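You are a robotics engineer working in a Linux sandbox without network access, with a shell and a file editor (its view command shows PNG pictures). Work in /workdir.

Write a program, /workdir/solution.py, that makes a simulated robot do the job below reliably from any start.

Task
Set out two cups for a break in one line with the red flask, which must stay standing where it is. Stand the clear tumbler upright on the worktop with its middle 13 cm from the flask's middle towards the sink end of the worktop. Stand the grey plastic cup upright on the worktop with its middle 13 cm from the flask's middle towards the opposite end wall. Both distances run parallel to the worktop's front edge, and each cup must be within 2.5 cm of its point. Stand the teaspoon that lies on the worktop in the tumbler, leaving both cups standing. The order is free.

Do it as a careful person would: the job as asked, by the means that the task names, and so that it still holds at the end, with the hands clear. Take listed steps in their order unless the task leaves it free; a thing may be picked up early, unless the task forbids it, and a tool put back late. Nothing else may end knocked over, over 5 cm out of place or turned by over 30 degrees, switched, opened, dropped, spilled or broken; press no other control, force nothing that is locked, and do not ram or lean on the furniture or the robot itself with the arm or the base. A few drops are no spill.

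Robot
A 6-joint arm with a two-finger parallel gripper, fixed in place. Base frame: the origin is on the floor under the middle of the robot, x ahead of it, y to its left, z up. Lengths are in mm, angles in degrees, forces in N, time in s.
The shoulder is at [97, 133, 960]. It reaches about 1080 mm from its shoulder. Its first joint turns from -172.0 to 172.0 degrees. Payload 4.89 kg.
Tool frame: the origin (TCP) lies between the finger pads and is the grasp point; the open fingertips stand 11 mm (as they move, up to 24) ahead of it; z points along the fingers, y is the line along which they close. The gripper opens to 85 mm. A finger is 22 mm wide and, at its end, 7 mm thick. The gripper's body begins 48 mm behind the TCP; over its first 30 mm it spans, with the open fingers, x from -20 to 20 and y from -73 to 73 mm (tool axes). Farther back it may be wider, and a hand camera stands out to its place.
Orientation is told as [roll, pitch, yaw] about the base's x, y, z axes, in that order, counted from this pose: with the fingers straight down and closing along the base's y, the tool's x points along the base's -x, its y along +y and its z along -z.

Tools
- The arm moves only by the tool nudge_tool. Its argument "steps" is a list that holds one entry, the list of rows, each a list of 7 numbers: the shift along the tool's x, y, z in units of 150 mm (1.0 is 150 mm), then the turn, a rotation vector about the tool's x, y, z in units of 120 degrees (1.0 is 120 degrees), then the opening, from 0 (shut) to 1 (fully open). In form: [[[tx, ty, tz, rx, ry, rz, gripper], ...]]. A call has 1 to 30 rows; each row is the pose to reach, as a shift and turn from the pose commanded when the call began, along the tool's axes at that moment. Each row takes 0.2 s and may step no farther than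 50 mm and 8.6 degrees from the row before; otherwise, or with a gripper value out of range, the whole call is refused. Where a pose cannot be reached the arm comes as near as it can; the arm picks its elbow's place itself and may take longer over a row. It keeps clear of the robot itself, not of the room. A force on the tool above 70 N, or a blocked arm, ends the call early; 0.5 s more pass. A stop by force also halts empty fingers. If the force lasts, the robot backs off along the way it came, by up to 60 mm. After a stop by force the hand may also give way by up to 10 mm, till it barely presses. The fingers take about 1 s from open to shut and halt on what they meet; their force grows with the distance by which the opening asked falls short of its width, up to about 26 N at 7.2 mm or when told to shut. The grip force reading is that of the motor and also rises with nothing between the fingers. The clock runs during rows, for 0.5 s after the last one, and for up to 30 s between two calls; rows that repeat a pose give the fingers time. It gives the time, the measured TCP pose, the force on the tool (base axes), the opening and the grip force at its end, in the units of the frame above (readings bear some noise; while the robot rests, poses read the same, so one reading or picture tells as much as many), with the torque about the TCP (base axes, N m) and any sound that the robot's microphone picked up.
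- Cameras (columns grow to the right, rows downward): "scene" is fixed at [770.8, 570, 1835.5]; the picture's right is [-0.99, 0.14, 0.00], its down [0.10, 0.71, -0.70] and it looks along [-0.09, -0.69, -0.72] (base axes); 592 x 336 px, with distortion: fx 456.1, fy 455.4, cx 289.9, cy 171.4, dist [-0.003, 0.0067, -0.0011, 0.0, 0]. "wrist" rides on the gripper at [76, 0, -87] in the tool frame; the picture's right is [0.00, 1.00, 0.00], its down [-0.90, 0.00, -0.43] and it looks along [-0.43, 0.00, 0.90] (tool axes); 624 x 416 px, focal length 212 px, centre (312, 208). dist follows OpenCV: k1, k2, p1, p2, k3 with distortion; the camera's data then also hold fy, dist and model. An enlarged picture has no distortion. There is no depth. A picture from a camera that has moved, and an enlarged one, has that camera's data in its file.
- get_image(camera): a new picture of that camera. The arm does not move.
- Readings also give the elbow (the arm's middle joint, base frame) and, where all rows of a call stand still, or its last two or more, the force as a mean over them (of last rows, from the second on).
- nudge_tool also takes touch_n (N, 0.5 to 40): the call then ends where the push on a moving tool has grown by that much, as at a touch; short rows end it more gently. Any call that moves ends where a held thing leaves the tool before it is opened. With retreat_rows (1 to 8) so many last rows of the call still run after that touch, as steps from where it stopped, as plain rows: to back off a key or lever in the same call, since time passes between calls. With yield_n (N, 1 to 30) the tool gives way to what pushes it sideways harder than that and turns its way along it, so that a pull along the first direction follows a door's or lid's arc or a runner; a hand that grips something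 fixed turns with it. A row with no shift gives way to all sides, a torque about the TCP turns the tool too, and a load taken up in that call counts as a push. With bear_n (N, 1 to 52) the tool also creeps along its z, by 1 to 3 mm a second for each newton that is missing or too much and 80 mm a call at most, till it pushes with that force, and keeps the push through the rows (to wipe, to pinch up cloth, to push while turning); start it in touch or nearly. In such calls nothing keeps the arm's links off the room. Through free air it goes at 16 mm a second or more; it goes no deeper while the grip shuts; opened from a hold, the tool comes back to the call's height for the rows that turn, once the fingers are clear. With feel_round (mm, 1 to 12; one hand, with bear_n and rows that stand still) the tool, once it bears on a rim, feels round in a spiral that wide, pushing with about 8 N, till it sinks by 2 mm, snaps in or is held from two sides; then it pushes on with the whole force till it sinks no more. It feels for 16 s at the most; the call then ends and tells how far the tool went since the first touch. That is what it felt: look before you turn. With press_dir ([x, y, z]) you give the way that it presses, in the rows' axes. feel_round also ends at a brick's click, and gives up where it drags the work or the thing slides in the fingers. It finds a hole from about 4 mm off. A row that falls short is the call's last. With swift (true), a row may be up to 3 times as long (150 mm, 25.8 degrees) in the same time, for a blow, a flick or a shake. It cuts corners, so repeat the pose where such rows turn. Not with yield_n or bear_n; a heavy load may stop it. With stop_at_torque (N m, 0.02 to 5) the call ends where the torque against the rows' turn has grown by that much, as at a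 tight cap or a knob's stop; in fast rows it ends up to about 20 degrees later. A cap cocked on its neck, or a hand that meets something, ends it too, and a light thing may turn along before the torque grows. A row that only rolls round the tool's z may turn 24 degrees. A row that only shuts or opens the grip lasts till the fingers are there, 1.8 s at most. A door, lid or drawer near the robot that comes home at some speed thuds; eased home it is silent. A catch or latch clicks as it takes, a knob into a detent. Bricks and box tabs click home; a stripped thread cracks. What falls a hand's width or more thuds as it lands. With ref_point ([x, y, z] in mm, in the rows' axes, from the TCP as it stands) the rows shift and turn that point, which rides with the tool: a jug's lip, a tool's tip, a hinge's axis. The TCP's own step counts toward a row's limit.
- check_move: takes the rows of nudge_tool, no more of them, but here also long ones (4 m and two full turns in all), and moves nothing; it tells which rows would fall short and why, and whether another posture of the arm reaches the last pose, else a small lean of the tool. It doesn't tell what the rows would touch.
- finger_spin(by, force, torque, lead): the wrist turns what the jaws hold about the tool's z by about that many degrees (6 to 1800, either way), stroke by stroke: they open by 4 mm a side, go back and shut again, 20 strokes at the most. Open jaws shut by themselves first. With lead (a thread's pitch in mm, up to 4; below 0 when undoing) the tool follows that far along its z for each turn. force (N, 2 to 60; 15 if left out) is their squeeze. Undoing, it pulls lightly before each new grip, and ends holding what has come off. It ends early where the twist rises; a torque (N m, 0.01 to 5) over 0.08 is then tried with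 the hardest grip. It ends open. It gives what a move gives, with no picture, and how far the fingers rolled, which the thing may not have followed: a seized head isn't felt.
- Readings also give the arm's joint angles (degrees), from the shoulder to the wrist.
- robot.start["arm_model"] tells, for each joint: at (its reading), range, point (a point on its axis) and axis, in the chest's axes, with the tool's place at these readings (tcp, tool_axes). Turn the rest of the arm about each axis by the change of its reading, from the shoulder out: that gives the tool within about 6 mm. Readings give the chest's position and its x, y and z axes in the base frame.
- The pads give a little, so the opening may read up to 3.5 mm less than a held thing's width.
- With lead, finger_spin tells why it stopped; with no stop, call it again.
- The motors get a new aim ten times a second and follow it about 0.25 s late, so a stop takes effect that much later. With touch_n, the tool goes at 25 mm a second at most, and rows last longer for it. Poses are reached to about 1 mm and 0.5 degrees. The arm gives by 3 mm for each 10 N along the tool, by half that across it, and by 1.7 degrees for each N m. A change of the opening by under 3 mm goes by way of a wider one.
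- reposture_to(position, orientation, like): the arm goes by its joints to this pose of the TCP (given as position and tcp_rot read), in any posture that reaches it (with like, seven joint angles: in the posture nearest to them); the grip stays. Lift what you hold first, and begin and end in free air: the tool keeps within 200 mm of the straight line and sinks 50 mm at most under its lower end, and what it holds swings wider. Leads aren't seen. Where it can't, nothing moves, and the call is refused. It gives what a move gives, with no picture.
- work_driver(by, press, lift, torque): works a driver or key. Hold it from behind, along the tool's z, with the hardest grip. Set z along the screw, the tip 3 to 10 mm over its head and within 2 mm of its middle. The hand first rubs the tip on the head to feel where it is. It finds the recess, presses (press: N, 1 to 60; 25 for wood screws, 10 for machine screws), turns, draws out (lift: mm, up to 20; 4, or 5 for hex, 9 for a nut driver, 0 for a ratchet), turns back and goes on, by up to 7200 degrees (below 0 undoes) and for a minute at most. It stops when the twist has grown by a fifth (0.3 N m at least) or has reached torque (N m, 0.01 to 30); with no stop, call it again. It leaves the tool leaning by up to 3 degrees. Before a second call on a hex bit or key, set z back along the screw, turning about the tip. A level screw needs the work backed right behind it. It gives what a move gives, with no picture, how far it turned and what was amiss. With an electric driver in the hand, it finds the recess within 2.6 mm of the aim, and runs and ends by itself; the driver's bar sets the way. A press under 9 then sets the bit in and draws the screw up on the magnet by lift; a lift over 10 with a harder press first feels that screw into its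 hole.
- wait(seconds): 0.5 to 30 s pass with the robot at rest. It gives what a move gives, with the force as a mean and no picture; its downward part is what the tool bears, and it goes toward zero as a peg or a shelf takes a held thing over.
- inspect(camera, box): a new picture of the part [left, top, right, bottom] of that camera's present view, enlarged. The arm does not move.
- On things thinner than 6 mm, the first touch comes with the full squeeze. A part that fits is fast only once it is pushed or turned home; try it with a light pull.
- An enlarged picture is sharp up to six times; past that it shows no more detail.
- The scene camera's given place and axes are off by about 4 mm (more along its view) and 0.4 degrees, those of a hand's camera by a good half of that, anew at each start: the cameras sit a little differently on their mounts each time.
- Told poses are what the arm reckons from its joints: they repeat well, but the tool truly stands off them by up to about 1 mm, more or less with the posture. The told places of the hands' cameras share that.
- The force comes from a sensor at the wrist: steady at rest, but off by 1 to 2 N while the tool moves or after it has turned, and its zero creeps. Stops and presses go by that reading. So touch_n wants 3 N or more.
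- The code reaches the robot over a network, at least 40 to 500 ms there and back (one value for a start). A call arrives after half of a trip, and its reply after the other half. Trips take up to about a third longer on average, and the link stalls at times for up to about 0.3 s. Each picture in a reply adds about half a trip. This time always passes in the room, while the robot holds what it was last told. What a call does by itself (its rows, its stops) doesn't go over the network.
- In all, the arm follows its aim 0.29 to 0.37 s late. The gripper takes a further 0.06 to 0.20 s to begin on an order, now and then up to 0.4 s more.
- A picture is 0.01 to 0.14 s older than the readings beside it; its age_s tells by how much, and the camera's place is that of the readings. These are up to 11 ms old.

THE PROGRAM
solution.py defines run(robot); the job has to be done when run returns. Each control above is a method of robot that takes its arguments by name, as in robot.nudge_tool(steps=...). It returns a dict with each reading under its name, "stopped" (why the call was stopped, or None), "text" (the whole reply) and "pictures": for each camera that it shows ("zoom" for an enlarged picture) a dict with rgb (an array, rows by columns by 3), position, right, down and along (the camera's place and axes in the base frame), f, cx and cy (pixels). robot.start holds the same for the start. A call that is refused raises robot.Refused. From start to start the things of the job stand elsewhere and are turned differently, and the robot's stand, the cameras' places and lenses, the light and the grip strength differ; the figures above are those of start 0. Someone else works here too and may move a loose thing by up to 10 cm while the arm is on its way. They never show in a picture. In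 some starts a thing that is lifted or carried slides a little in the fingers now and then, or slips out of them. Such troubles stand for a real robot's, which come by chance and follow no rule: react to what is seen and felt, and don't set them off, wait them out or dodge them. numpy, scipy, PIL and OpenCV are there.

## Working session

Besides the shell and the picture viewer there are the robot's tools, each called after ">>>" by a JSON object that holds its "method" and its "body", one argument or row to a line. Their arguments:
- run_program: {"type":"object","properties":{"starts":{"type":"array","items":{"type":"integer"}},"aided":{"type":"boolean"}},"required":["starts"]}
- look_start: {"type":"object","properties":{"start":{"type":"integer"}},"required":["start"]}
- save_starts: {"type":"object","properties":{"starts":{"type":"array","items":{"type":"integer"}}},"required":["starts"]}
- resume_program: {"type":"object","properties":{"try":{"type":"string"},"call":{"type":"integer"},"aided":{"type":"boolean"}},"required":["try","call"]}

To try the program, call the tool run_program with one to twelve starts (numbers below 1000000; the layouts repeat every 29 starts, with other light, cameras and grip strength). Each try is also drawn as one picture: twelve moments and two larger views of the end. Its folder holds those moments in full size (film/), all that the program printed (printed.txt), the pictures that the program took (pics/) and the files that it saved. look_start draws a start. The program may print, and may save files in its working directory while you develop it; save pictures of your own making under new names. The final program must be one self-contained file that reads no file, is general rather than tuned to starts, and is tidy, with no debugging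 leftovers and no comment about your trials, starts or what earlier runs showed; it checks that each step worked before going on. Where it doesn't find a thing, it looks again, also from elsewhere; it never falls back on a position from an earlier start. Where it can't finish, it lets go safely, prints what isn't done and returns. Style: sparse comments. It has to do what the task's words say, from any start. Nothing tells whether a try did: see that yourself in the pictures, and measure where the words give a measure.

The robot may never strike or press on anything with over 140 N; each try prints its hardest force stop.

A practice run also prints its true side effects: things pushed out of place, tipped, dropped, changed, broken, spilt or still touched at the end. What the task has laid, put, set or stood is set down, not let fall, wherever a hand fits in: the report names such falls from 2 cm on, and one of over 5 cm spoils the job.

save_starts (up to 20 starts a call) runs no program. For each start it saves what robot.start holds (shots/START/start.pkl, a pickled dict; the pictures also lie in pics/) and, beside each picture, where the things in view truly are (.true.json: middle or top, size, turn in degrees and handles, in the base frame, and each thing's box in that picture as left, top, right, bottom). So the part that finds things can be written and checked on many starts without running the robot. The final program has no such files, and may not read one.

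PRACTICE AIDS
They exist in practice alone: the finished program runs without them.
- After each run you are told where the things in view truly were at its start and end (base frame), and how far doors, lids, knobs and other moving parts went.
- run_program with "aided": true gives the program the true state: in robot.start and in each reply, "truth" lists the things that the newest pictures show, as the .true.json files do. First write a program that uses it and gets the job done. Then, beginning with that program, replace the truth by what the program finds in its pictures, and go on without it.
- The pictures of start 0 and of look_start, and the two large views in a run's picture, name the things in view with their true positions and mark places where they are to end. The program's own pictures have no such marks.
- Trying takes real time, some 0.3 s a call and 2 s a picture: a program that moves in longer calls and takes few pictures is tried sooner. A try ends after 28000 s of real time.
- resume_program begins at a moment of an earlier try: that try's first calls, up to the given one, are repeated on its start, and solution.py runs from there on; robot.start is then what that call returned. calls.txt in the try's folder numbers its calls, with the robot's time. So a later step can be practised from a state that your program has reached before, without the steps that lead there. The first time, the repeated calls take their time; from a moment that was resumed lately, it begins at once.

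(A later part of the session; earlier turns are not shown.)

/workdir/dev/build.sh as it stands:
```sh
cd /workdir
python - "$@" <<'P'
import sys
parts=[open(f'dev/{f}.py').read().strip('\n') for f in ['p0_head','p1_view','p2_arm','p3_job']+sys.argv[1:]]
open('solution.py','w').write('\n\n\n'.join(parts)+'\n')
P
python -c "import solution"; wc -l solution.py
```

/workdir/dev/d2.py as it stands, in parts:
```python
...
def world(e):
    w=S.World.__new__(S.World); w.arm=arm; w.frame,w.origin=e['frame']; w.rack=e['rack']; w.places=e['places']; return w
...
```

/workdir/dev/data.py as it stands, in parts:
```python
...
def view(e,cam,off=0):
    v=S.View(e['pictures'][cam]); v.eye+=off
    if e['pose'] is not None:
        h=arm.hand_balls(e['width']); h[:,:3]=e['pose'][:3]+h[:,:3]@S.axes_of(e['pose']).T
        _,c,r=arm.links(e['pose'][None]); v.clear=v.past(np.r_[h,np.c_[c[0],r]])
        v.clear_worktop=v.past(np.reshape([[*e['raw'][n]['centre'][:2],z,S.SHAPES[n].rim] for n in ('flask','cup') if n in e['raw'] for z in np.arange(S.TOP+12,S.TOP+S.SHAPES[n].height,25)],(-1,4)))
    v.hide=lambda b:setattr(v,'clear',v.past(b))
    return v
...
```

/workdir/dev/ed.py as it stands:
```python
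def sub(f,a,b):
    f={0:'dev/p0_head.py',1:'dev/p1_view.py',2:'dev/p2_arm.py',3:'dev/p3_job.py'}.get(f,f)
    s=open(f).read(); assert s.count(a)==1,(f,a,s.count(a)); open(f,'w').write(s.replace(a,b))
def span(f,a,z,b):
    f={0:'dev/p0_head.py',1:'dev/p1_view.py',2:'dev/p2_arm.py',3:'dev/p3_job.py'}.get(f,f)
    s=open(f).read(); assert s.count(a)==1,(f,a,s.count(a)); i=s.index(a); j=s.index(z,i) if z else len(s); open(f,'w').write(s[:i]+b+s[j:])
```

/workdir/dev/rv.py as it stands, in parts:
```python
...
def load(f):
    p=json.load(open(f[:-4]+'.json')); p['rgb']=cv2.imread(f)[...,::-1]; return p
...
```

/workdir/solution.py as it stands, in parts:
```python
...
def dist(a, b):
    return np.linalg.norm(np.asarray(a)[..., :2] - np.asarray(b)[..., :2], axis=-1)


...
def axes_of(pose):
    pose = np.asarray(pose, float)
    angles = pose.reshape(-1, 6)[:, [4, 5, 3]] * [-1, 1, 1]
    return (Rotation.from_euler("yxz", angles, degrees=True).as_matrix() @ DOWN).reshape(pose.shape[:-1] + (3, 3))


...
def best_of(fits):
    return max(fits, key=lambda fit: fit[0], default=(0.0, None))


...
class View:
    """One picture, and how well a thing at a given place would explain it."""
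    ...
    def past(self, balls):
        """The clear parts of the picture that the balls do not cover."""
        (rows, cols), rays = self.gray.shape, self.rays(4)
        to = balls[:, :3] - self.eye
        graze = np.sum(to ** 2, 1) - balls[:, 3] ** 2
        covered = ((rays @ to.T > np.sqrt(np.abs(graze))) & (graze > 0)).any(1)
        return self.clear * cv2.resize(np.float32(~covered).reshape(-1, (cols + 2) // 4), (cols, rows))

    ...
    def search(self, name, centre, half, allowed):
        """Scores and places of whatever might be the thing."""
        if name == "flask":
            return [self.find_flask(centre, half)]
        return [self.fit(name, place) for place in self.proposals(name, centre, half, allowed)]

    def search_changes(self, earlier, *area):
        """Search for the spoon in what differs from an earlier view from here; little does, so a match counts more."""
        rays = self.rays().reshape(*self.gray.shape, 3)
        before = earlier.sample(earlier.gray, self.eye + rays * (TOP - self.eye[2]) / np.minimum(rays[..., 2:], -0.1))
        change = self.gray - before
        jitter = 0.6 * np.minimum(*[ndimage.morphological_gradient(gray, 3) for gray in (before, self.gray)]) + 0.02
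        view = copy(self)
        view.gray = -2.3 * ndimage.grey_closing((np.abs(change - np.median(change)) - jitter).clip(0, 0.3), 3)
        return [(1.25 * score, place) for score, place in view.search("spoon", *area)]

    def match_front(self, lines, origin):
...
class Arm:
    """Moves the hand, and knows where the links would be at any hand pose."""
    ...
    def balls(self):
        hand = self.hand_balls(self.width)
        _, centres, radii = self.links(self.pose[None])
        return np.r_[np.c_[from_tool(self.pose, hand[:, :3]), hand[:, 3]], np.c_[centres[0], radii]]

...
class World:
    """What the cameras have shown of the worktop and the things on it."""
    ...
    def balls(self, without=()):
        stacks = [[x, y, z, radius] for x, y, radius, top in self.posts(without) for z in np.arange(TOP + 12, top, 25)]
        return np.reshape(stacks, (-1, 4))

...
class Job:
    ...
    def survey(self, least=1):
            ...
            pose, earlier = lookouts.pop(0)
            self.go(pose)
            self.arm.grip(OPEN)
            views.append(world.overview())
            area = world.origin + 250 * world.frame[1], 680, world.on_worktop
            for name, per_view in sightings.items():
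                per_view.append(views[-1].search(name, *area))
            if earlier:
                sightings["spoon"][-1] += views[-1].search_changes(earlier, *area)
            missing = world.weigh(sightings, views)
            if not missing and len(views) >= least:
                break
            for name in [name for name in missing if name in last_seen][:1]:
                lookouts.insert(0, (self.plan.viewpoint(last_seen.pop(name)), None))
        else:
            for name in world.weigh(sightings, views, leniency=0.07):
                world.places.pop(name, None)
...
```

```bash
cd /workdir && export OMP_NUM_THREADS=1 OPENBLAS_NUM_THREADS=1 && nproc && PYTHONPATH=dev python - <<'E'
from ed import *
sub(1,'def search_changes(self, earlier, *area):','def search_changes(self, earlier, balls, *area):')
sub(1,'''        view.gray = -2.3 * ndimage.grey_closing((np.abs(change - np.median(change)) - jitter).clip(0, 0.3), 3)
''','''        view.gray = -2.3 * ndimage.grey_closing((np.abs(change - np.median(change)) - jitter).clip(0, 0.3), 3)
        view.gray *= self.past(balls)
''')
sub(3,'views[-1].search_changes(earlier, *area)','views[-1].search_changes(earlier, world.balls(without=["spoon"]), *area)')
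E
bash dev/build.sh
cat > dev/ev18.py <<'E'
import sys,pickle,glob; sys.path.insert(0,'.')
from solution import *
from multiprocessing import Pool
st=pickle.load(open(sorted(glob.glob('shots/*/start.pkl'))[0],'rb'))
class R: start=st
def one(f):
    log=pickle.load(open(f,'rb')); out=[]; first=[]
    arm=Arm(R); w=World(R,arm)
    for k,e in enumerate(log):
        if not e['tag'].startswith('survey'): continue
        v=View(e['pictures']['wrist']); v.eye+=axes_of(e['pose'])@log[-1]['mount']
        arm.pose,arm.width=e['pose'],e['width']; w.places=dict(e['places']); w.frame,w.origin=e['frame']
        v.clear=v.past(arm.balls()); v.clear_worktop=v.past(w.balls(without=['tumbler','spoon']))
        m=[x for p,x in first if np.abs(p-e['pose']).max()<2.5]
        if len(first)<5: first.append((e['pose'],v)); continue
        if not m or len(out)>=12: continue
        t=e['raw']['spoon']['centre']; area=w.origin+250*w.frame[1],680,w.on_worktop; r=[]
        for b in (np.zeros((0,4)),w.balls(without=['spoon']),w.balls(without=['spoon'])+[0,0,0,6]):
            s=v.search_changes(m[0],b,*area)
            r+=[max([a for a,p in s if dist(p,t)<30],default=0),max([a for a,p in s if dist(p,t)>=50],default=0)]
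        out.append(r)
    return f,np.array(out).reshape(-1,6)
if __name__=='__main__':
    A=[]
    for f,o in Pool().imap(one,sorted(glob.glob('runs/03[89]_*/log.pkl'))):
        if len(o): print(f,len(o),o.mean(0).round(2),o[:,1::2].max(0).round(2)); A.append(o)
    A=np.concatenate(A); print(A.mean(0).round(3),(A>0.5).sum(0))
E
time python dev/ev18.py
```

```text
1
1191 solution.py
runs/038_start142/log.pkl 12 [0.55 0.2  0.55 0.08 0.55 0.  ] [0.48 0.34 0.  ]
runs/038_start144/log.pkl 4 [0.72 0.24 0.72 0.   0.72 0.  ] [0.51 0.   0.  ]
runs/038_start146/log.pkl 6 [0.94 0.28 0.94 0.1  0.94 0.1 ] [0.61 0.61 0.61]
runs/038_start149/log.pkl 4 [0.32 0.07 0.32 0.07 0.32 0.07] [0.3 0.3 0.3]
runs/038_start152/log.pkl 1 [0.87 0.47 0.87 0.   0.87 0.  ] [0.47 0.   0.  ]
runs/038_start162/log.pkl 12 [0.6  0.11 0.6  0.12 0.6  0.05] [0.45 0.33 0.31]
runs/038_start165/log.pkl 12 [0.1  0.13 0.1  0.   0.1  0.  ] [0.4 0.  0. ]
runs/038_start170/log.pkl 9 [0.63 0.24 0.63 0.15 0.63 0.04] [0.39 0.43 0.34]
runs/039_start142/log.pkl 12 [0.25 0.37 0.25 0.06 0.25 0.  ] [0.75 0.44 0.  ]
runs/039_start144/log.pkl 12 [0.23 0.24 0.23 0.08 0.23 0.03] [0.51 0.36 0.36]
runs/039_start146/log.pkl 12 [0.42 0.23 0.42 0.   0.42 0.  ] [0.45 0.   0.  ]
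runs/039_start152/log.pkl 12 [0.31 0.3  0.3  0.16 0.28 0.15] [0.46 0.35 0.35]
runs/039_start165/log.pkl 12 [0.74 0.16 0.74 0.04 0.74 0.  ] [0.41 0.27 0.  ]
runs/039_start170/log.pkl 12 [0.24 0.26 0.26 0.11 0.24 0.  ] [0.65 0.52 0.  ]
[0.436 0.224 0.437 0.077 0.433 0.03 ] [63 10 63  2 63  1]
real	3m17.065s
user	6m2.924s
sys	0m4.950s
```

```bash
cd /workdir && export OMP_NUM_THREADS=1 OPENBLAS_NUM_THREADS=1 && PYTHONPATH=dev python - <<'E'
from ed import *
sub(1,'view.gray *= self.past(balls)','view.gray *= self.past(balls + [0, 0, 0, 6])')
sub(1,'''"""Search for the spoon in what differs from an earlier view from here; little does, so a match counts more."""''','''"""Search for the spoon in what differs, outside the balls, from an earlier view from the same place."""''')
E
bash dev/build.sh; awk 'length>120' solution.py; cp solution.py dev/old/solution_v5.py; mkdir -p dev/old/v5; cp dev/p[0-3]_*.py dev/old/v5/; time timeout 550 python dev/mc.py plain 29 | tail -8
```

```text
1191 solution.py
22  c3/0 t9/15 stand1[-18,0,20,0] 8/57 | flask 31  4
23  c7/10 t12/25 stand1[-18,0,20,0] 8/57 | flask 33  4
24  c3/0 t13/25 stand2[-18,0,20,0] 9/57 | flask 32  3
25  c2/0 t16/30 stand1[-18,0,20,0] 9/57 | flask 33  4
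26  c2/0 t15/30 stand1[-18,0,20,0] 9/57 | flask 33  4
27  c3/0 t12/25 stand1[-18,0,20,0] 9/57 | flask 38  3
28  c6/10 t26/60 stand1[-18,0,20,0] 9/57 | flask 38  3
Counter({'': 29})
real	1m43.505s
user	1m42.330s
sys	0m1.136s
```

>>> {"method": "run_program", "body": {
  "starts": [171,172,173,174,175,176,177,178,179,180,181,182]
}}

```text
start 171: the program ran to its end; ended at 136 s after 56 calls; force stops 0; side effects: none; picture: runs/040_start171/film.png
truly, at the start (base frame, mm): tumbler middle [699.0, -175.0, 896.0], turned 127.0 degrees; right worktop top [437.0, -748.0, 850.0], turned -135.0 degrees; plastic cup middle [516.0, -431.0, 900.0], turned -68.0 degrees; teaspoon middle [638.0, -345.0, 857.0], turned 103.0 degrees; glass top [699.0, -175.0, 862.0], turned 127.0 degrees; vacuum flask middle [866.0, -352.0, 976.0], turned -135.0 degrees; dish rack middle [330.0, -717.0, 913.0], turned -135.0 degrees
truly, at the end (base frame, mm): tumbler middle [959.0, -263.0, 896.0], turned 80.0 degrees; plastic cup middle [774.0, -445.0, 900.0], turned -9.0 degrees; teaspoon middle [968.0, -272.0, 917.0], turned 135.0 degrees; glass top [959.0, -263.0, 862.0], turned 80.0 degrees; vacuum flask middle [866.0, -352.0, 976.0], turned -135.0 degrees; flask cup middle [866.0, -352.0, 1082.0], turned -135.0 degrees
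Both cups are set out, with the teaspoon in the tumbler.

start 172: the program ran to its end; ended at 191 s after 75 calls; force stops 0; side effects: none; picture: runs/040_start172/film.png
truly, at the start (base frame, mm): tumbler middle [759.0, -132.0, 896.0], turned -11.0 degrees; right worktop top [402.0, -783.0, 850.0], turned -135.0 degrees; plastic cup middle [588.0, -421.0, 900.0], turned 152.0 degrees; teaspoon middle [639.0, -241.0, 857.0], turned -24.0 degrees; glass top [759.0, -132.0, 862.0], turned -11.0 degrees; vacuum flask middle [802.0, -470.0, 976.0], turned -135.0 degrees
truly, at the end (base frame, mm): tumbler middle [898.0, -382.0, 896.0], turned -62.0 degrees; right worktop top [402.0, -783.0, 850.0], turned -135.0 degrees; plastic cup middle [715.0, -566.0, 900.0], turned -157.0 degrees; teaspoon middle [905.0, -394.0, 917.0], turned 110.0 degrees; glass top [898.0, -382.0, 862.0], turned -62.0 degrees; vacuum flask middle [802.0, -470.0, 976.0], turned -135.0 degrees; flask cup middle [802.0, -470.0, 1082.0], turned -135.0 degrees
Setback: the fingers did not close on the spoon's handle
Both cups are set out, with the teaspoon in the tumbler.

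start 173: the program ran to its end; ended at 193 s after 81 calls; force stops 0; side effects: none; picture: runs/040_start173/film.png
truly, at the start (base frame, mm): tumbler middle [690.0, -174.0, 896.0], turned 71.0 degrees; right worktop top [437.0, -677.0, 850.0], turned -135.0 degrees; plastic cup middle [529.0, -492.0, 900.0], turned 119.0 degrees; teaspoon middle [642.0, -314.0, 857.0], turned -10.0 degrees; vacuum flask middle [956.0, -334.0, 976.0], turned -135.0 degrees; dish rack middle [257.0, -719.0, 913.0], turned -135.0 degrees
truly, at the end (base frame, mm): tumbler middle [1054.0, -245.0, 896.0], turned 50.0 degrees; right worktop top [437.0, -677.0, 850.0], turned -135.0 degrees; plastic cup middle [869.0, -428.0, 900.0], turned -151.0 degrees; teaspoon middle [1062.0, -254.0, 917.0], turned 132.0 degrees; glass top [1054.0, -245.0, 862.0], turned 50.0 degrees; vacuum flask middle [956.0, -334.0, 976.0], turned -135.0 degrees
Both cups are set out, with the teaspoon in the tumbler.

start 174: the program ran to its end; ended at 153 s after 59 calls; force stops 0; side effects: none; picture: runs/040_start174/film.png
truly, at the start (base frame, mm): tumbler middle [871.0, -48.0, 896.0], turned -137.0 degrees; right worktop top [472.0, -713.0, 850.0], turned -135.0 degrees; plastic cup middle [643.0, -313.0, 900.0], turned -8.0 degrees; teaspoon middle [806.0, -230.0, 857.0], turned -6.0 degrees; glass top [871.0, -48.0, 862.0], turned -137.0 degrees; vacuum flask middle [784.0, -418.0, 976.0], turned -135.0 degrees; dish rack middle [386.0, -661.0, 913.0], turned -135.0 degrees
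truly, at the end (base frame, mm): tumbler middle [875.0, -332.0, 896.0], turned 160.0 degrees; right worktop top [472.0, -713.0, 850.0], turned -135.0 degrees; plastic cup middle [694.0, -514.0, 900.0], turned 33.0 degrees; teaspoon middle [884.0, -341.0, 917.0], turned 138.0 degrees; glass top [875.0, -332.0, 862.0], turned 160.0 degrees; vacuum flask middle [784.0, -418.0, 976.0], turned -135.0 degrees; flask cup middle [784.0, -418.0, 1082.0], turned -135.0 degrees
Both cups are set out, with the teaspoon in the tumbler.

start 175: the program ran to its end; ended at 134 s after 58 calls; force stops 0; side effects: none; picture: runs/040_start175/film.png
truly, at the start (base frame, mm): tumbler middle [688.0, -156.0, 896.0], turned 62.0 degrees; right worktop top [508.0, -748.0, 850.0], turned -135.0 degrees; plastic cup middle [493.0, -490.0, 900.0], turned 179.0 degrees; teaspoon middle [568.0, -329.0, 857.0], turned 96.0 degrees; vacuum flask middle [951.0, -358.0, 976.0], turned -135.0 degrees
truly, at the end (base frame, mm): tumbler middle [1045.0, -270.0, 896.0], turned 34.0 degrees; right worktop top [508.0, -748.0, 850.0], turned -135.0 degrees; plastic cup middle [860.0, -454.0, 900.0], turned -109.0 degrees; teaspoon middle [1054.0, -279.0, 917.0], turned 139.0 degrees; glass top [1045.0, -270.0, 862.0], turned 34.0 degrees; vacuum flask middle [951.0, -358.0, 976.0], turned -135.0 degrees; flask cup middle [951.0, -358.0, 1082.0], turned -135.0 degrees
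Both cups are set out, with the teaspoon in the tumbler.

start 176: the program ran to its end; ended at 224 s after 93 calls; force stops 0; side effects: none; picture: runs/040_start176/film.png
truly, at the start (base frame, mm): tumbler middle [996.0, -128.0, 896.0], turned -14.0 degrees; right worktop top [508.0, -748.0, 850.0], turned -135.0 degrees; plastic cup middle [594.0, -537.0, 900.0], turned -130.0 degrees; teaspoon middle [717.0, -269.0, 857.0], turned -150.0 degrees; vacuum flask middle [803.0, -637.0, 976.0], turned -135.0 degrees; dish rack middle [336.0, -781.0, 913.0], turned -135.0 degrees; flask cup middle [803.0, -637.0, 1082.0], turned -135.0 degrees
truly, at the end (base frame, mm): tumbler middle [898.0, -549.0, 896.0], turned -69.0 degrees; right worktop top [508.0, -748.0, 850.0], turned -135.0 degrees; plastic cup middle [713.0, -732.0, 900.0], turned -110.0 degrees; teaspoon middle [908.0, -557.0, 917.0], turned 138.0 degrees; vacuum flask middle [803.0, -637.0, 976.0], turned -135.0 degrees; flask cup middle [803.0, -637.0, 1082.0], turned -135.0 degrees
Setback: the held thing slipped out of the fingers
Both cups are set out, with the teaspoon in the tumbler.

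start 177: the program ran to its end; ended at 142 s after 60 calls; force stops 0; side effects: none; picture: runs/040_start177/film.png
truly, at the start (base frame, mm): tumbler middle [729.0, -230.0, 896.0], turned 66.0 degrees; right worktop top [402.0, -783.0, 850.0], turned -135.0 degrees; plastic cup middle [215.0, -520.0, 900.0], turned -122.0 degrees; teaspoon middle [613.0, -153.0, 857.0], turned 82.0 degrees; glass top [729.0, -230.0, 862.0], turned 66.0 degrees; vacuum flask middle [535.0, -430.0, 976.0], turned -135.0 degrees; flask cup middle [535.0, -430.0, 1082.0], turned -135.0 degrees; dish rack middle [219.0, -828.0, 913.0], turned -135.0 degrees
truly, at the end (base frame, mm): tumbler middle [630.0, -342.0, 896.0], turned 14.0 degrees; right worktop top [402.0, -783.0, 850.0], turned -135.0 degrees; plastic cup middle [445.0, -524.0, 900.0], turned -120.0 degrees; teaspoon middle [640.0, -350.0, 917.0], turned 138.0 degrees; vacuum flask middle [535.0, -430.0, 976.0], turned -135.0 degrees; flask cup middle [535.0, -430.0, 1082.0], turned -135.0 degrees
Both cups are set out, with the teaspoon in the tumbler.

start 178: the program ran to its end; ended at 163 s after 65 calls; force stops 0; side effects: none; picture: runs/040_start178/film.png
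truly, at the start (base frame, mm): tumbler middle [747.0, -240.0, 896.0], turned 105.0 degrees; right worktop top [437.0, -748.0, 850.0], turned -135.0 degrees; plastic cup middle [488.0, -540.0, 900.0], turned 149.0 degrees; teaspoon middle [591.0, -191.0, 857.0], turned -142.0 degrees; glass top [747.0, -240.0, 862.0], turned 105.0 degrees; vacuum flask middle [845.0, -360.0, 976.0], turned -135.0 degrees
truly, at the end (base frame, mm): tumbler middle [939.0, -271.0, 896.0], turned 59.0 degrees; right worktop top [437.0, -748.0, 850.0], turned -135.0 degrees; plastic cup middle [753.0, -453.0, 900.0], turned -151.0 degrees; teaspoon middle [947.0, -281.0, 918.0], turned 131.0 degrees; vacuum flask middle [845.0, -360.0, 976.0], turned -135.0 degrees; flask cup middle [845.0, -360.0, 1082.0], turned -135.0 degrees
Both cups are set out, with the teaspoon in the tumbler.

start 179: the program ran to its end; ended at 172 s after 63 calls; force stops 0; side effects: none; picture: runs/040_start179/film.png
truly, at the start (base frame, mm): tumbler middle [827.0, 57.0, 896.0], turned 85.0 degrees; right worktop top [472.0, -713.0, 850.0], turned -135.0 degrees; plastic cup middle [557.0, -594.0, 900.0], turned -10.0 degrees; teaspoon middle [554.0, -266.0, 857.0], turned 12.0 degrees; glass top [827.0, 57.0, 862.0], turned 85.0 degrees; vacuum flask middle [859.0, -634.0, 976.0], turned -135.0 degrees
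truly, at the end (base frame, mm): tumbler middle [956.0, -547.0, 896.0], turned 32.0 degrees; right worktop top [472.0, -713.0, 850.0], turned -135.0 degrees; plastic cup middle [769.0, -731.0, 900.0], turned 17.0 degrees; teaspoon middle [964.0, -557.0, 917.0], turned 132.0 degrees; glass top [956.0, -547.0, 862.0], turned 32.0 degrees; vacuum flask middle [859.0, -634.0, 976.0], turned -135.0 degrees
Both cups are set out, with the teaspoon in the tumbler.

start 180: the program ran to its end; ended at 163 s after 65 calls; force stops 0; side effects: none; picture: runs/040_start180/film.png
truly, at the start (base frame, mm): tumbler middle [677.0, 5.0, 896.0], turned -77.0 degrees; plastic cup middle [561.0, -227.0, 900.0], turned 160.0 degrees; teaspoon middle [491.0, -81.0, 857.0], turned -91.0 degrees; vacuum flask middle [750.0, -384.0, 976.0], turned -135.0 degrees
truly, at the end (base frame, mm): tumbler middle [846.0, -294.0, 896.0], turned -134.0 degrees; right worktop top [366.0, -536.0, 850.0], turned -135.0 degrees; plastic cup middle [664.0, -482.0, 900.0], turned -160.0 degrees; teaspoon middle [857.0, -300.0, 917.0], turned 143.0 degrees; glass top [846.0, -294.0, 862.0], turned -134.0 degrees; vacuum flask middle [750.0, -384.0, 976.0], turned -135.0 degrees
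Both cups are set out, with the teaspoon in the tumbler.

start 181: the program ran to its end; ended at 164 s after 72 calls; force stops 0; side effects: none; picture: runs/040_start181/film.png
truly, at the start (base frame, mm): tumbler middle [757.0, -127.0, 896.0], turned 127.0 degrees; right worktop top [402.0, -783.0, 850.0], turned -135.0 degrees; plastic cup middle [530.0, -230.0, 900.0], turned 120.0 degrees; teaspoon middle [647.0, -286.0, 857.0], turned 175.0 degrees; glass top [757.0, -127.0, 862.0], turned 127.0 degrees; vacuum flask middle [828.0, -303.0, 976.0], turned -135.0 degrees
truly, at the end (base frame, mm): tumbler middle [924.0, -214.0, 896.0], turned 85.0 degrees; right worktop top [402.0, -783.0, 850.0], turned -135.0 degrees; plastic cup middle [740.0, -396.0, 900.0], turned 158.0 degrees; teaspoon middle [929.0, -226.0, 917.0], turned 114.0 degrees; vacuum flask middle [828.0, -303.0, 976.0], turned -135.0 degrees; flask cup middle [828.0, -303.0, 1082.0], turned -135.0 degrees
Setback: the held thing slipped out of the fingers
Both cups are set out, with the teaspoon in the tumbler.

start 182: the program ran to its end; ended at 144 s after 59 calls; force stops 0; side effects: none; picture: runs/040_start182/film.png
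truly, at the start (base frame, mm): tumbler middle [876.0, -264.0, 896.0], turned -76.0 degrees; right worktop top [437.0, -748.0, 850.0], turned -135.0 degrees; plastic cup middle [388.0, -490.0, 900.0], turned -55.0 degrees; teaspoon middle [601.0, -269.0, 857.0], turned 86.0 degrees; glass top [876.0, -264.0, 862.0], turned -76.0 degrees; vacuum flask middle [559.0, -546.0, 976.0], turned -135.0 degrees
truly, at the end (base frame, mm): tumbler middle [651.0, -454.0, 896.0], turned -129.0 degrees; right worktop top [437.0, -748.0, 850.0], turned -135.0 degrees; plastic cup middle [466.0, -638.0, 900.0], turned 27.0 degrees; teaspoon middle [660.0, -463.0, 918.0], turned 132.0 degrees; glass top [651.0, -454.0, 862.0], turned -129.0 degrees; vacuum flask middle [559.0, -546.0, 976.0], turned -135.0 degrees; flask cup middle [559.0, -546.0, 1082.0], turned -135.0 degrees
Both cups are set out, with the teaspoon in the tumbler.
```

>>> {"method": "run_program", "body": {
  "starts": [183,184,185,186,187,188,189,190,191,192,193,194]
}}

```text
start 183: the program ran to its end; ended at 149 s after 62 calls; force stops 0; side effects: none; picture: runs/041_start183/film.png
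truly, at the start (base frame, mm): tumbler middle [903.0, -34.0, 896.0], turned -35.0 degrees; right worktop top [472.0, -713.0, 850.0], turned -135.0 degrees; plastic cup middle [612.0, -364.0, 900.0], turned 25.0 degrees; teaspoon middle [685.0, -74.0, 857.0], turned -38.0 degrees; glass top [903.0, -34.0, 862.0], turned -35.0 degrees; vacuum flask middle [761.0, -331.0, 976.0], turned -135.0 degrees; dish rack middle [376.0, -671.0, 913.0], turned -135.0 degrees
truly, at the end (base frame, mm): tumbler middle [856.0, -243.0, 896.0], turned -90.0 degrees; right worktop top [472.0, -713.0, 850.0], turned -135.0 degrees; plastic cup middle [672.0, -424.0, 900.0], turned -15.0 degrees; teaspoon middle [866.0, -251.0, 917.0], turned 134.0 degrees; vacuum flask middle [761.0, -331.0, 976.0], turned -135.0 degrees; flask cup middle [761.0, -331.0, 1082.0], turned -135.0 degrees
Both cups are set out, with the teaspoon in the tumbler.

start 184: the program ran to its end; ended at 176 s after 74 calls; force stops 0; side effects: none; picture: runs/041_start184/film.png
truly, at the start (base frame, mm): tumbler middle [721.0, -140.0, 896.0], turned -8.0 degrees; plastic cup middle [443.0, -474.0, 900.0], turned -32.0 degrees; teaspoon middle [561.0, -400.0, 857.0], turned 15.0 degrees; vacuum flask middle [794.0, -456.0, 976.0], turned -135.0 degrees
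truly, at the end (base frame, mm): tumbler middle [891.0, -369.0, 896.0], turned -57.0 degrees; right worktop top [437.0, -748.0, 850.0], turned -135.0 degrees; plastic cup middle [694.0, -553.0, 900.0], turned 28.0 degrees; teaspoon middle [901.0, -377.0, 917.0], turned 141.0 degrees; glass top [891.0, -369.0, 862.0], turned -57.0 degrees; vacuum flask middle [794.0, -456.0, 976.0], turned -135.0 degrees; flask cup middle [794.0, -456.0, 1082.0], turned -135.0 degrees
Setback: the fingers did not close on the spoon's handle
Both cups are set out, with the teaspoon in the tumbler.

start 185: the program ran to its end; ended at 176 s after 75 calls; force stops 0; side effects: none; picture: runs/041_start185/film.png
truly, at the start (base frame, mm): tumbler middle [884.0, -177.0, 896.0], turned 12.0 degrees; right worktop top [437.0, -748.0, 850.0], turned -135.0 degrees; plastic cup middle [519.0, -393.0, 900.0], turned -145.0 degrees; teaspoon middle [602.0, -216.0, 857.0], turned -148.0 degrees; vacuum flask middle [670.0, -461.0, 976.0], turned -135.0 degrees; flask cup middle [670.0, -461.0, 1082.0], turned -135.0 degrees
truly, at the end (base frame, mm): tumbler middle [764.0, -376.0, 896.0], turned -48.0 degrees; right worktop top [437.0, -748.0, 850.0], turned -135.0 degrees; plastic cup middle [580.0, -554.0, 900.0], turned -97.0 degrees; teaspoon middle [773.0, -385.0, 917.0], turned 132.0 degrees; glass top [764.0, -376.0, 862.0], turned -48.0 degrees; vacuum flask middle [670.0, -461.0, 976.0], turned -135.0 degrees; flask cup middle [670.0, -461.0, 1082.0], turned -135.0 degrees
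Setback: the fingers did not close on the spoon's handle
Both cups are set out, with the teaspoon in the tumbler.

start 186: the program ran to its end; ended at 199 s after 78 calls; force stops 0; side effects: none; picture: runs/041_start186/film.png
truly, at the start (base frame, mm): tumbler middle [673.0, -224.0, 896.0], turned -158.0 degrees; plastic cup middle [466.0, -398.0, 900.0], turned -54.0 degrees; teaspoon middle [588.0, -416.0, 857.0], turned -130.0 degrees; glass top [673.0, -224.0, 862.0], turned -158.0 degrees; vacuum flask middle [668.0, -440.0, 976.0], turned -135.0 degrees
truly, at the end (base frame, mm): tumbler middle [763.0, -352.0, 896.0], turned 157.0 degrees; right worktop top [402.0, -783.0, 850.0], turned -135.0 degrees; plastic cup middle [577.0, -537.0, 900.0], turned -82.0 degrees; teaspoon middle [772.0, -361.0, 917.0], turned 140.0 degrees; vacuum flask middle [668.0, -440.0, 976.0], turned -135.0 degrees; flask cup middle [668.0, -440.0, 1082.0], turned -135.0 degrees
Both cups are set out, with the teaspoon in the tumbler.

start 187: the program ran to its end; ended at 139 s after 58 calls; force stops 0; side effects: none; picture: runs/041_start187/film.png
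truly, at the start (base frame, mm): tumbler middle [845.0, -71.0, 896.0], turned 94.0 degrees; plastic cup middle [545.0, -236.0, 900.0], turned 11.0 degrees; teaspoon middle [699.0, -76.0, 857.0], turned -48.0 degrees; glass top [845.0, -71.0, 862.0], turned 94.0 degrees; vacuum flask middle [696.0, -328.0, 976.0], turned -135.0 degrees; flask cup middle [696.0, -328.0, 1082.0], turned -135.0 degrees
truly, at the end (base frame, mm): tumbler middle [789.0, -239.0, 896.0], turned 39.0 degrees; right worktop top [472.0, -713.0, 850.0], turned -135.0 degrees; plastic cup middle [607.0, -424.0, 900.0], turned 53.0 degrees; teaspoon middle [798.0, -248.0, 917.0], turned 139.0 degrees; vacuum flask middle [696.0, -328.0, 976.0], turned -135.0 degrees; flask cup middle [696.0, -328.0, 1082.0], turned -135.0 degrees
Both cups are set out, with the teaspoon in the tumbler.

start 188: the program ran to its end; ended at 195 s after 85 calls; force stops 0; side effects: none; picture: runs/041_start188/film.png
truly, at the start (base frame, mm): tumbler middle [898.0, -218.0, 896.0], turned 99.0 degrees; right worktop top [437.0, -748.0, 850.0], turned -135.0 degrees; plastic cup middle [678.0, -389.0, 900.0], turned -63.0 degrees; teaspoon middle [602.0, -233.0, 857.0], turned 99.0 degrees; glass top [898.0, -218.0, 862.0], turned 99.0 degrees; vacuum flask middle [816.0, -502.0, 976.0], turned -135.0 degrees; flask cup middle [816.0, -502.0, 1082.0], turned -135.0 degrees
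truly, at the end (base frame, mm): tumbler middle [913.0, -416.0, 896.0], turned 49.0 degrees; right worktop top [437.0, -748.0, 850.0], turned -135.0 degrees; plastic cup middle [726.0, -596.0, 900.0], turned -31.0 degrees; teaspoon middle [922.0, -425.0, 918.0], turned 140.0 degrees; glass top [913.0, -416.0, 862.0], turned 49.0 degrees; vacuum flask middle [816.0, -502.0, 976.0], turned -135.0 degrees; flask cup middle [816.0, -502.0, 1082.0], turned -135.0 degrees
Setback: the fingers did not close on the spoon's handle
Both cups are set out, with the teaspoon in the tumbler.

start 189: the program ran to its end; ended at 171 s after 66 calls; force stops 0; side effects: none; picture: runs/041_start189/film.png
truly, at the start (base frame, mm): tumbler middle [698.0, -51.0, 896.0], turned 59.0 degrees; right worktop top [437.0, -748.0, 850.0], turned -135.0 degrees; plastic cup middle [638.0, -462.0, 900.0], turned -70.0 degrees; teaspoon middle [723.0, -243.0, 857.0], turned 28.0 degrees; glass top [698.0, -51.0, 862.0], turned 59.0 degrees; vacuum flask middle [896.0, -460.0, 976.0], turned -135.0 degrees
truly, at the end (base frame, mm): tumbler middle [993.0, -373.0, 896.0], turned 16.0 degrees; right worktop top [437.0, -748.0, 850.0], turned -135.0 degrees; plastic cup middle [805.0, -553.0, 900.0], turned -36.0 degrees; teaspoon middle [1003.0, -380.0, 917.0], turned 140.0 degrees; glass top [993.0, -373.0, 862.0], turned 16.0 degrees; vacuum flask middle [896.0, -460.0, 976.0], turned -135.0 degrees
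Both cups are set out, with the teaspoon in the tumbler.

start 190: the program ran to its end; ended at 139 s after 60 calls; force stops 0; side effects: none; picture: runs/041_start190/film.png
truly, at the start (base frame, mm): tumbler middle [822.0, -45.0, 896.0], turned -94.0 degrees; plastic cup middle [451.0, -550.0, 900.0], turned 171.0 degrees; teaspoon middle [480.0, -387.0, 857.0], turned 147.0 degrees; glass top [822.0, -45.0, 862.0], turned -94.0 degrees; vacuum flask middle [770.0, -367.0, 976.0], turned -135.0 degrees
truly, at the end (base frame, mm): tumbler middle [864.0, -278.0, 896.0], turned -149.0 degrees; right worktop top [437.0, -748.0, 850.0], turned -135.0 degrees; plastic cup middle [678.0, -460.0, 900.0], turned 150.0 degrees; teaspoon middle [873.0, -287.0, 917.0], turned 137.0 degrees; glass top [864.0, -278.0, 862.0], turned -149.0 degrees; vacuum flask middle [770.0, -367.0, 976.0], turned -135.0 degrees; flask cup middle [770.0, -367.0, 1082.0], turned -135.0 degrees
Both cups are set out, with the teaspoon in the tumbler.

start 191: the program ran to its end; ended at 152 s after 63 calls; force stops 0; side effects: none; picture: runs/041_start191/film.png
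truly, at the start (base frame, mm): tumbler middle [844.0, -73.0, 896.0], turned 50.0 degrees; right worktop top [472.0, -783.0, 850.0], turned -135.0 degrees; plastic cup middle [481.0, -513.0, 900.0], turned 148.0 degrees; teaspoon middle [605.0, -376.0, 857.0], turned 102.0 degrees; glass top [844.0, -73.0, 862.0], turned 50.0 degrees; vacuum flask middle [900.0, -298.0, 976.0], turned -135.0 degrees
truly, at the end (base frame, mm): tumbler middle [995.0, -206.0, 896.0], turned -5.0 degrees; plastic cup middle [811.0, -391.0, 900.0], turned -135.0 degrees; teaspoon middle [1007.0, -212.0, 917.0], turned 142.0 degrees; vacuum flask middle [900.0, -298.0, 976.0], turned -135.0 degrees; flask cup middle [900.0, -298.0, 1082.0], turned -135.0 degrees
Both cups are set out, with the teaspoon in the tumbler.

start 192: the program ran to its end; ended at 138 s after 58 calls; force stops 0; side effects: none; picture: runs/041_start192/film.png
truly, at the start (base frame, mm): tumbler middle [787.0, -235.0, 896.0], turned 74.0 degrees; plastic cup middle [414.0, -388.0, 900.0], turned -79.0 degrees; teaspoon middle [571.0, -153.0, 857.0], turned 172.0 degrees; vacuum flask middle [572.0, -380.0, 976.0], turned -135.0 degrees; flask cup middle [572.0, -380.0, 1082.0], turned -135.0 degrees
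truly, at the end (base frame, mm): tumbler middle [665.0, -293.0, 896.0], turned 54.0 degrees; right worktop top [366.0, -748.0, 850.0], turned -135.0 degrees; plastic cup middle [480.0, -473.0, 900.0], turned -98.0 degrees; teaspoon middle [674.0, -302.0, 917.0], turned 139.0 degrees; vacuum flask middle [572.0, -380.0, 976.0], turned -135.0 degrees; flask cup middle [572.0, -380.0, 1082.0], turned -135.0 degrees
Both cups are set out, with the teaspoon in the tumbler.

start 193: the program ran to its end; ended at 163 s after 61 calls; force stops 0; side effects: none; picture: runs/041_start193/film.png
truly, at the start (base frame, mm): tumbler middle [864.0, -88.0, 896.0], turned 110.0 degrees; right worktop top [472.0, -713.0, 850.0], turned -135.0 degrees; plastic cup middle [750.0, -303.0, 900.0], turned -138.0 degrees; teaspoon middle [610.0, -154.0, 857.0], turned -64.0 degrees; vacuum flask middle [851.0, -339.0, 976.0], turned -135.0 degrees; dish rack middle [397.0, -650.0, 913.0], turned -135.0 degrees; flask cup middle [851.0, -339.0, 1082.0], turned -135.0 degrees
truly, at the end (base frame, mm): tumbler middle [946.0, -250.0, 896.0], turned 54.0 degrees; right worktop top [472.0, -713.0, 850.0], turned -135.0 degrees; plastic cup middle [763.0, -435.0, 900.0], turned -93.0 degrees; teaspoon middle [954.0, -261.0, 917.0], turned 132.0 degrees; vacuum flask middle [851.0, -339.0, 976.0], turned -135.0 degrees; flask cup middle [851.0, -339.0, 1082.0], turned -135.0 degrees
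Both cups are set out, with the teaspoon in the tumbler.

start 194: the program ran to its end; ended at 159 s after 63 calls; force stops 0; side effects: none; picture: runs/041_start194/film.png
truly, at the start (base frame, mm): tumbler middle [723.0, -46.0, 896.0], turned -77.0 degrees; right worktop top [437.0, -748.0, 850.0], turned -135.0 degrees; plastic cup middle [577.0, -375.0, 900.0], turned -151.0 degrees; teaspoon middle [656.0, -318.0, 857.0], turned 150.0 degrees; glass top [723.0, -46.0, 862.0], turned -77.0 degrees; vacuum flask middle [878.0, -345.0, 976.0], turned -135.0 degrees
truly, at the end (base frame, mm): tumbler middle [975.0, -258.0, 896.0], turned -136.0 degrees; right worktop top [437.0, -748.0, 850.0], turned -135.0 degrees; plastic cup middle [789.0, -442.0, 900.0], turned -103.0 degrees; teaspoon middle [985.0, -266.0, 917.0], turned 136.0 degrees; glass top [975.0, -258.0, 862.0], turned -136.0 degrees; vacuum flask middle [878.0, -345.0, 976.0], turned -135.0 degrees; flask cup middle [878.0, -345.0, 1082.0], turned -135.0 degrees
Both cups are set out, with the teaspoon in the tumbler.
```

```bash
cd /workdir && ls runs/040_start172 runs/040_start172/pics | head -30; cat runs/040_start172/printed.txt; sed -n 36,62p runs/040_start172/calls.txt | cut -c1-200
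```

```text
runs/040_start172:
calls.txt
film
film.png
pics
printed.txt
solution.py

runs/040_start172/pics:
000_scene.json
000_scene.png
000_wrist.json
000_wrist.png
002_wrist.json
002_wrist.png
005_wrist.json
005_wrist.png
008_wrist.json
008_wrist.png
010_wrist.json
010_wrist.png
025_wrist.json
025_wrist.png
028_wrist.json
028_wrist.png
030_wrist.json
030_wrist.png
045_wrist.json
045_wrist.png
048_wrist.json
Setback: the fingers did not close on the spoon's handle
Both cups are set out, with the teaspoon in the tumbler.
36 86.1 s get_image
37 92.0 s nudge_tool
38 99.0 s nudge_tool
39 99.1 s get_image
40 101.3 s nudge_tool
41 101.4 s get_image
42 104.5 s nudge_tool
43 106.7 s nudge_tool
44 108.2 s nudge_tool
45 110.2 s nudge_tool
46 111.9 s nudge_tool
47 114.8 s nudge_tool
48 121.8 s nudge_tool
49 123.9 s nudge_tool
50 124.0 s get_image
51 129.8 s nudge_tool
52 129.9 s get_image
53 135.4 s nudge_tool
54 142.0 s nudge_tool
55 142.1 s get_image
56 144.3 s nudge_tool
57 144.5 s get_image
58 147.6 s nudge_tool
59 150.1 s nudge_tool
60 151.7 s nudge_tool
61 154.0 s nudge_tool
62 156.3 s nudge_tool
```

```bash
cd /workdir && cat dev/missed.py; ls runs/040_start172/pics | grep png | tr '\n' ' '; cat runs/040_start172/pics/045_wrist.json | head -40 | tr -d '\n '
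```

```text
_N={'tumbler':'tumbler','plastic cup':'cup','vacuum flask':'flask','teaspoon':'spoon'}
def _truth(robot,n):
    for cam in ('wrist','scene'):
        for t in robot.get_image(camera=cam)['truth']:
            if _N.get(t['name'])==n: return t
def run(robot):
    job=Job(robot); w,arm,plan=job.world,job.arm,job.plan
    w.find_front(job.get_bearings()+job.survey(least=1)); rng=np.random.default_rng(int(w.places['flask'][0])); info={}
    def approach(name,choose,over):
        true=w.places['cup'].copy()
        for _ in range(30):
            w.places['cup']=true+rng.uniform(45,100)*unit(rng.uniform(0,360)); cost,grasp=choose()
            if cost<40: break
        w.places['cup']=true; info['o']=(np.r_[true-grasp[:2],0]@axes_of(grasp))[:2]; info['t']=grasp[4]
        job.go(shifted(over(grasp),up=25)); return grasp,
    job.approach=approach; out=''
    for i in range(20):
        t0=_truth(robot,'cup'); w.places['cup']=np.array(t0['centre'][:2])
        if i: out+=f"m{dist(t0['centre'],last):.0f}]"
        last=t0['centre']
        if t0['tilt']>5: out+=' LYING'; break
        try: job.move_cup('cup',w.places['cup'].copy()); out+=' [ok '
        except Setback as e:
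            out+=f" [{info['o'][0]:.0f},{info['o'][1]:.0f} t{info['t']:.0f} {str(e)[20:25]} "
            job.recover()
    print(out)
000_scene.png 000_wrist.png 002_wrist.png 005_wrist.png 008_wrist.png 010_wrist.png 025_wrist.png 028_wrist.png 030_wrist.png 045_wrist.png 048_wrist.png 053_wrist.png 055_wrist.png 067_wrist.png 070_wrist.png 074_wrist.png 076_wrist.png 083_wrist.png 087_wrist.png 096_wrist.png 098_wrist.png {"position":[629.4,-269.5,1236.1],"right":[0.7024,0.7118,0.003],"down":[0.5005,-0.4968,0.709],"along":[0.5062,-0.4965,-0.7052],"f":211.6,"cx":312.0,"cy":208.0,"age_s":0.029}
```

```bash
cd /workdir && export OMP_NUM_THREADS=1 OPENBLAS_NUM_THREADS=1 && cat > dev/ev19.py <<'E'
import sys,json,glob; sys.path.insert(0,'.')
from solution import *
from PIL import Image
for d in sys.argv[1:]:
    print(d)
    for f in sorted(glob.glob(d+'/pics/*_wrist.png')):
        p=json.load(open(f[:-3]+'json')); p['rgb']=np.array(Image.open(f).convert('RGB')); v=View(p)
        s,pl=best_of(v.search('spoon',np.array([620,-280.]),260,lambda c:np.ones(c.shape[:-1],bool)))
        print('  ',f[-13:-10],int(p['position'][2]),round(float(s),2),pl.round().astype(int) if s>0.5 else '',end=';')
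    print()
E
python dev/ev19.py runs/040_start172 runs/041_start18[458]
```

```text
runs/040_start172
   000 1170 0.68 [ 639 -237  335];   002 1235 0.91 [ 644 -248  337];   005 1235 0.92 [ 640 -244  336];   008 1129 0.75 [ 637 -247  337];   010 1069 0.68 [ 637 -247  338];   025 1235 0.84 [ 643 -248  335];   028 1094 0.7 [ 642 -242  335];   030 1034 0.52 [ 643 -241  333];   045 1236 0.0 ;   048 1234 0.9 [ 640 -244  337];   053 1093 0.9 [ 637 -240  335];   055 1035 0.9 [ 638 -240  335];   067 1235 0.0 ;   070 1236 0.93 [ 675 -157  334];   074 1094 0.84 [ 672 -151  334];   076 1034 0.75 [ 673 -151  335];   083 1031 0.43 ;   087 1041 0.0 ;   096 1234 0.0 ;   098 1235 0.0 ;
runs/041_start184
   000 1197 0.64 [ 554 -405   17];   002 1234 0.68 [ 559 -403   15];   005 1235 0.71 [ 557 -405   14];   008 1129 0.67 [ 559 -401   15];   010 1069 0.68 [ 561 -401   15];   024 1235 0.61 [ 558 -404   15];   027 1234 0.73 [ 559 -403   14];   030 1094 0.0 ;   032 1034 0.0 ;   047 1235 0.78 [ 559 -402   16];   051 1094 0.75 [ 560 -402   15];   053 1033 0.75 [ 562 -403   13];   065 1235 0.65 [ 557 -497   26];   068 1235 0.8 [ 558 -498   27];   072 1094 0.77 [ 558 -498   24];   074 1034 0.7 [ 559 -497   25];   081 1031 0.54 [ 572 -494   26];   084 1041 0.0 ;   093 1235 0.0 ;   095 1236 0.21 ;
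runs/041_start185
   000 1169 0.77 [ 599 -219  212];   003 1244 0.87 [ 600 -219  212];   005 1235 0.83 [ 602 -217  212];   008 1235 0.79 [ 602 -216  212];   011 1129 0.83 [ 600 -219  212];   013 1069 0.84 [ 601 -218  212];   028 1235 0.0 ;   031 1234 0.75 [ 602 -217  212];   034 1094 0.0 ;   036 1033 0.0 ;   051 1236 0.71 [ 602 -219  213];   055 1094 0.75 [ 602 -217  212];   058 1034 0.77 [ 602 -217  211];   070 1235 0.89 [ 627 -275  210];   074 1094 0.74 [ 625 -275  210];   076 1034 0.74 [ 625 -275  210];   083 1031 0.38 ;   086 1044 0.26 ;   095 1235 0.28 ;   097 1235 0.38 ;
runs/041_start188
   000 1178 0.75 [ 601 -233  100];   003 1244 0.74 [ 601 -231   95];   005 1234 0.75 [ 602 -234  101];   008 1235 0.74 [ 604 -233   98];   011 1123 0.0 ;   013 1062 0.0 ;   028 1234 0.0 ;   031 1234 0.78 [ 602 -233  100];   034 1093 0.0 ;   036 1034 0.0 ;   051 1236 0.0 ;   054 1233 0.0 ;   057 1235 0.77 [ 602 -234  100];   061 1094 0.77 [ 604 -236   99];   064 1033 0.77 [ 604 -240   99];   075 1235 0.0 ;   078 1236 0.0 ;   080 1234 0.67 [ 682 -179   98];   083 1235 0.6 [ 684 -174   96];   087 1095 0.75 [ 684 -177   96];   089 1033 0.65 [ 684 -178   96];   096 1031 0.44 ;   099 1043 0.0 ;   107 1235 0.0 ;   110 1234 0.0 ;
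```

>>> {"method": "run_program", "body": {
  "starts": [165,142]
}}

```text
start 165: the program ran to its end; ended at 197 s after 76 calls; force stops 0; side effects: none; picture: runs/042_start165/film.png
truly, at the start (base frame, mm): tumbler middle [723.0, -46.0, 896.0], turned -77.0 degrees; right worktop top [437.0, -748.0, 850.0], turned -135.0 degrees; plastic cup middle [577.0, -375.0, 900.0], turned -151.0 degrees; teaspoon middle [656.0, -318.0, 857.0], turned 150.0 degrees; glass top [723.0, -46.0, 862.0], turned -77.0 degrees; vacuum flask middle [878.0, -345.0, 976.0], turned -135.0 degrees; dish rack middle [310.0, -737.0, 913.0], turned -135.0 degrees
truly, at the end (base frame, mm): tumbler middle [972.0, -258.0, 896.0], turned -136.0 degrees; right worktop top [437.0, -748.0, 850.0], turned -135.0 degrees; plastic cup middle [778.0, -441.0, 900.0], turned -101.0 degrees; teaspoon middle [983.0, -265.0, 917.0], turned 146.0 degrees; vacuum flask middle [878.0, -345.0, 976.0], turned -135.0 degrees; flask cup middle [878.0, -345.0, 1082.0], turned -135.0 degrees
Setback: the fingers did not close on the spoon's handle
Both cups are set out, with the teaspoon in the tumbler.

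start 142: the program ran to its end; ended at 166 s after 74 calls; force stops 0; side effects: none; picture: runs/042_start142/film.png
truly, at the start (base frame, mm): tumbler middle [699.0, -175.0, 896.0], turned 127.0 degrees; right worktop top [437.0, -748.0, 850.0], turned -135.0 degrees; plastic cup middle [515.0, -431.0, 900.0], turned -68.0 degrees; teaspoon middle [638.0, -345.0, 857.0], turned 103.0 degrees; vacuum flask middle [866.0, -352.0, 976.0], turned -135.0 degrees; flask cup middle [866.0, -352.0, 1082.0], turned -135.0 degrees
truly, at the end (base frame, mm): tumbler middle [959.0, -260.0, 896.0], turned 84.0 degrees; plastic cup middle [778.0, -447.0, 900.0], turned 52.0 degrees; teaspoon middle [969.0, -267.0, 918.0], turned 144.0 degrees; vacuum flask middle [866.0, -352.0, 976.0], turned -135.0 degrees; flask cup middle [866.0, -352.0, 1082.0], turned -135.0 degrees
Both cups are set out, with the teaspoon in the tumbler.
```

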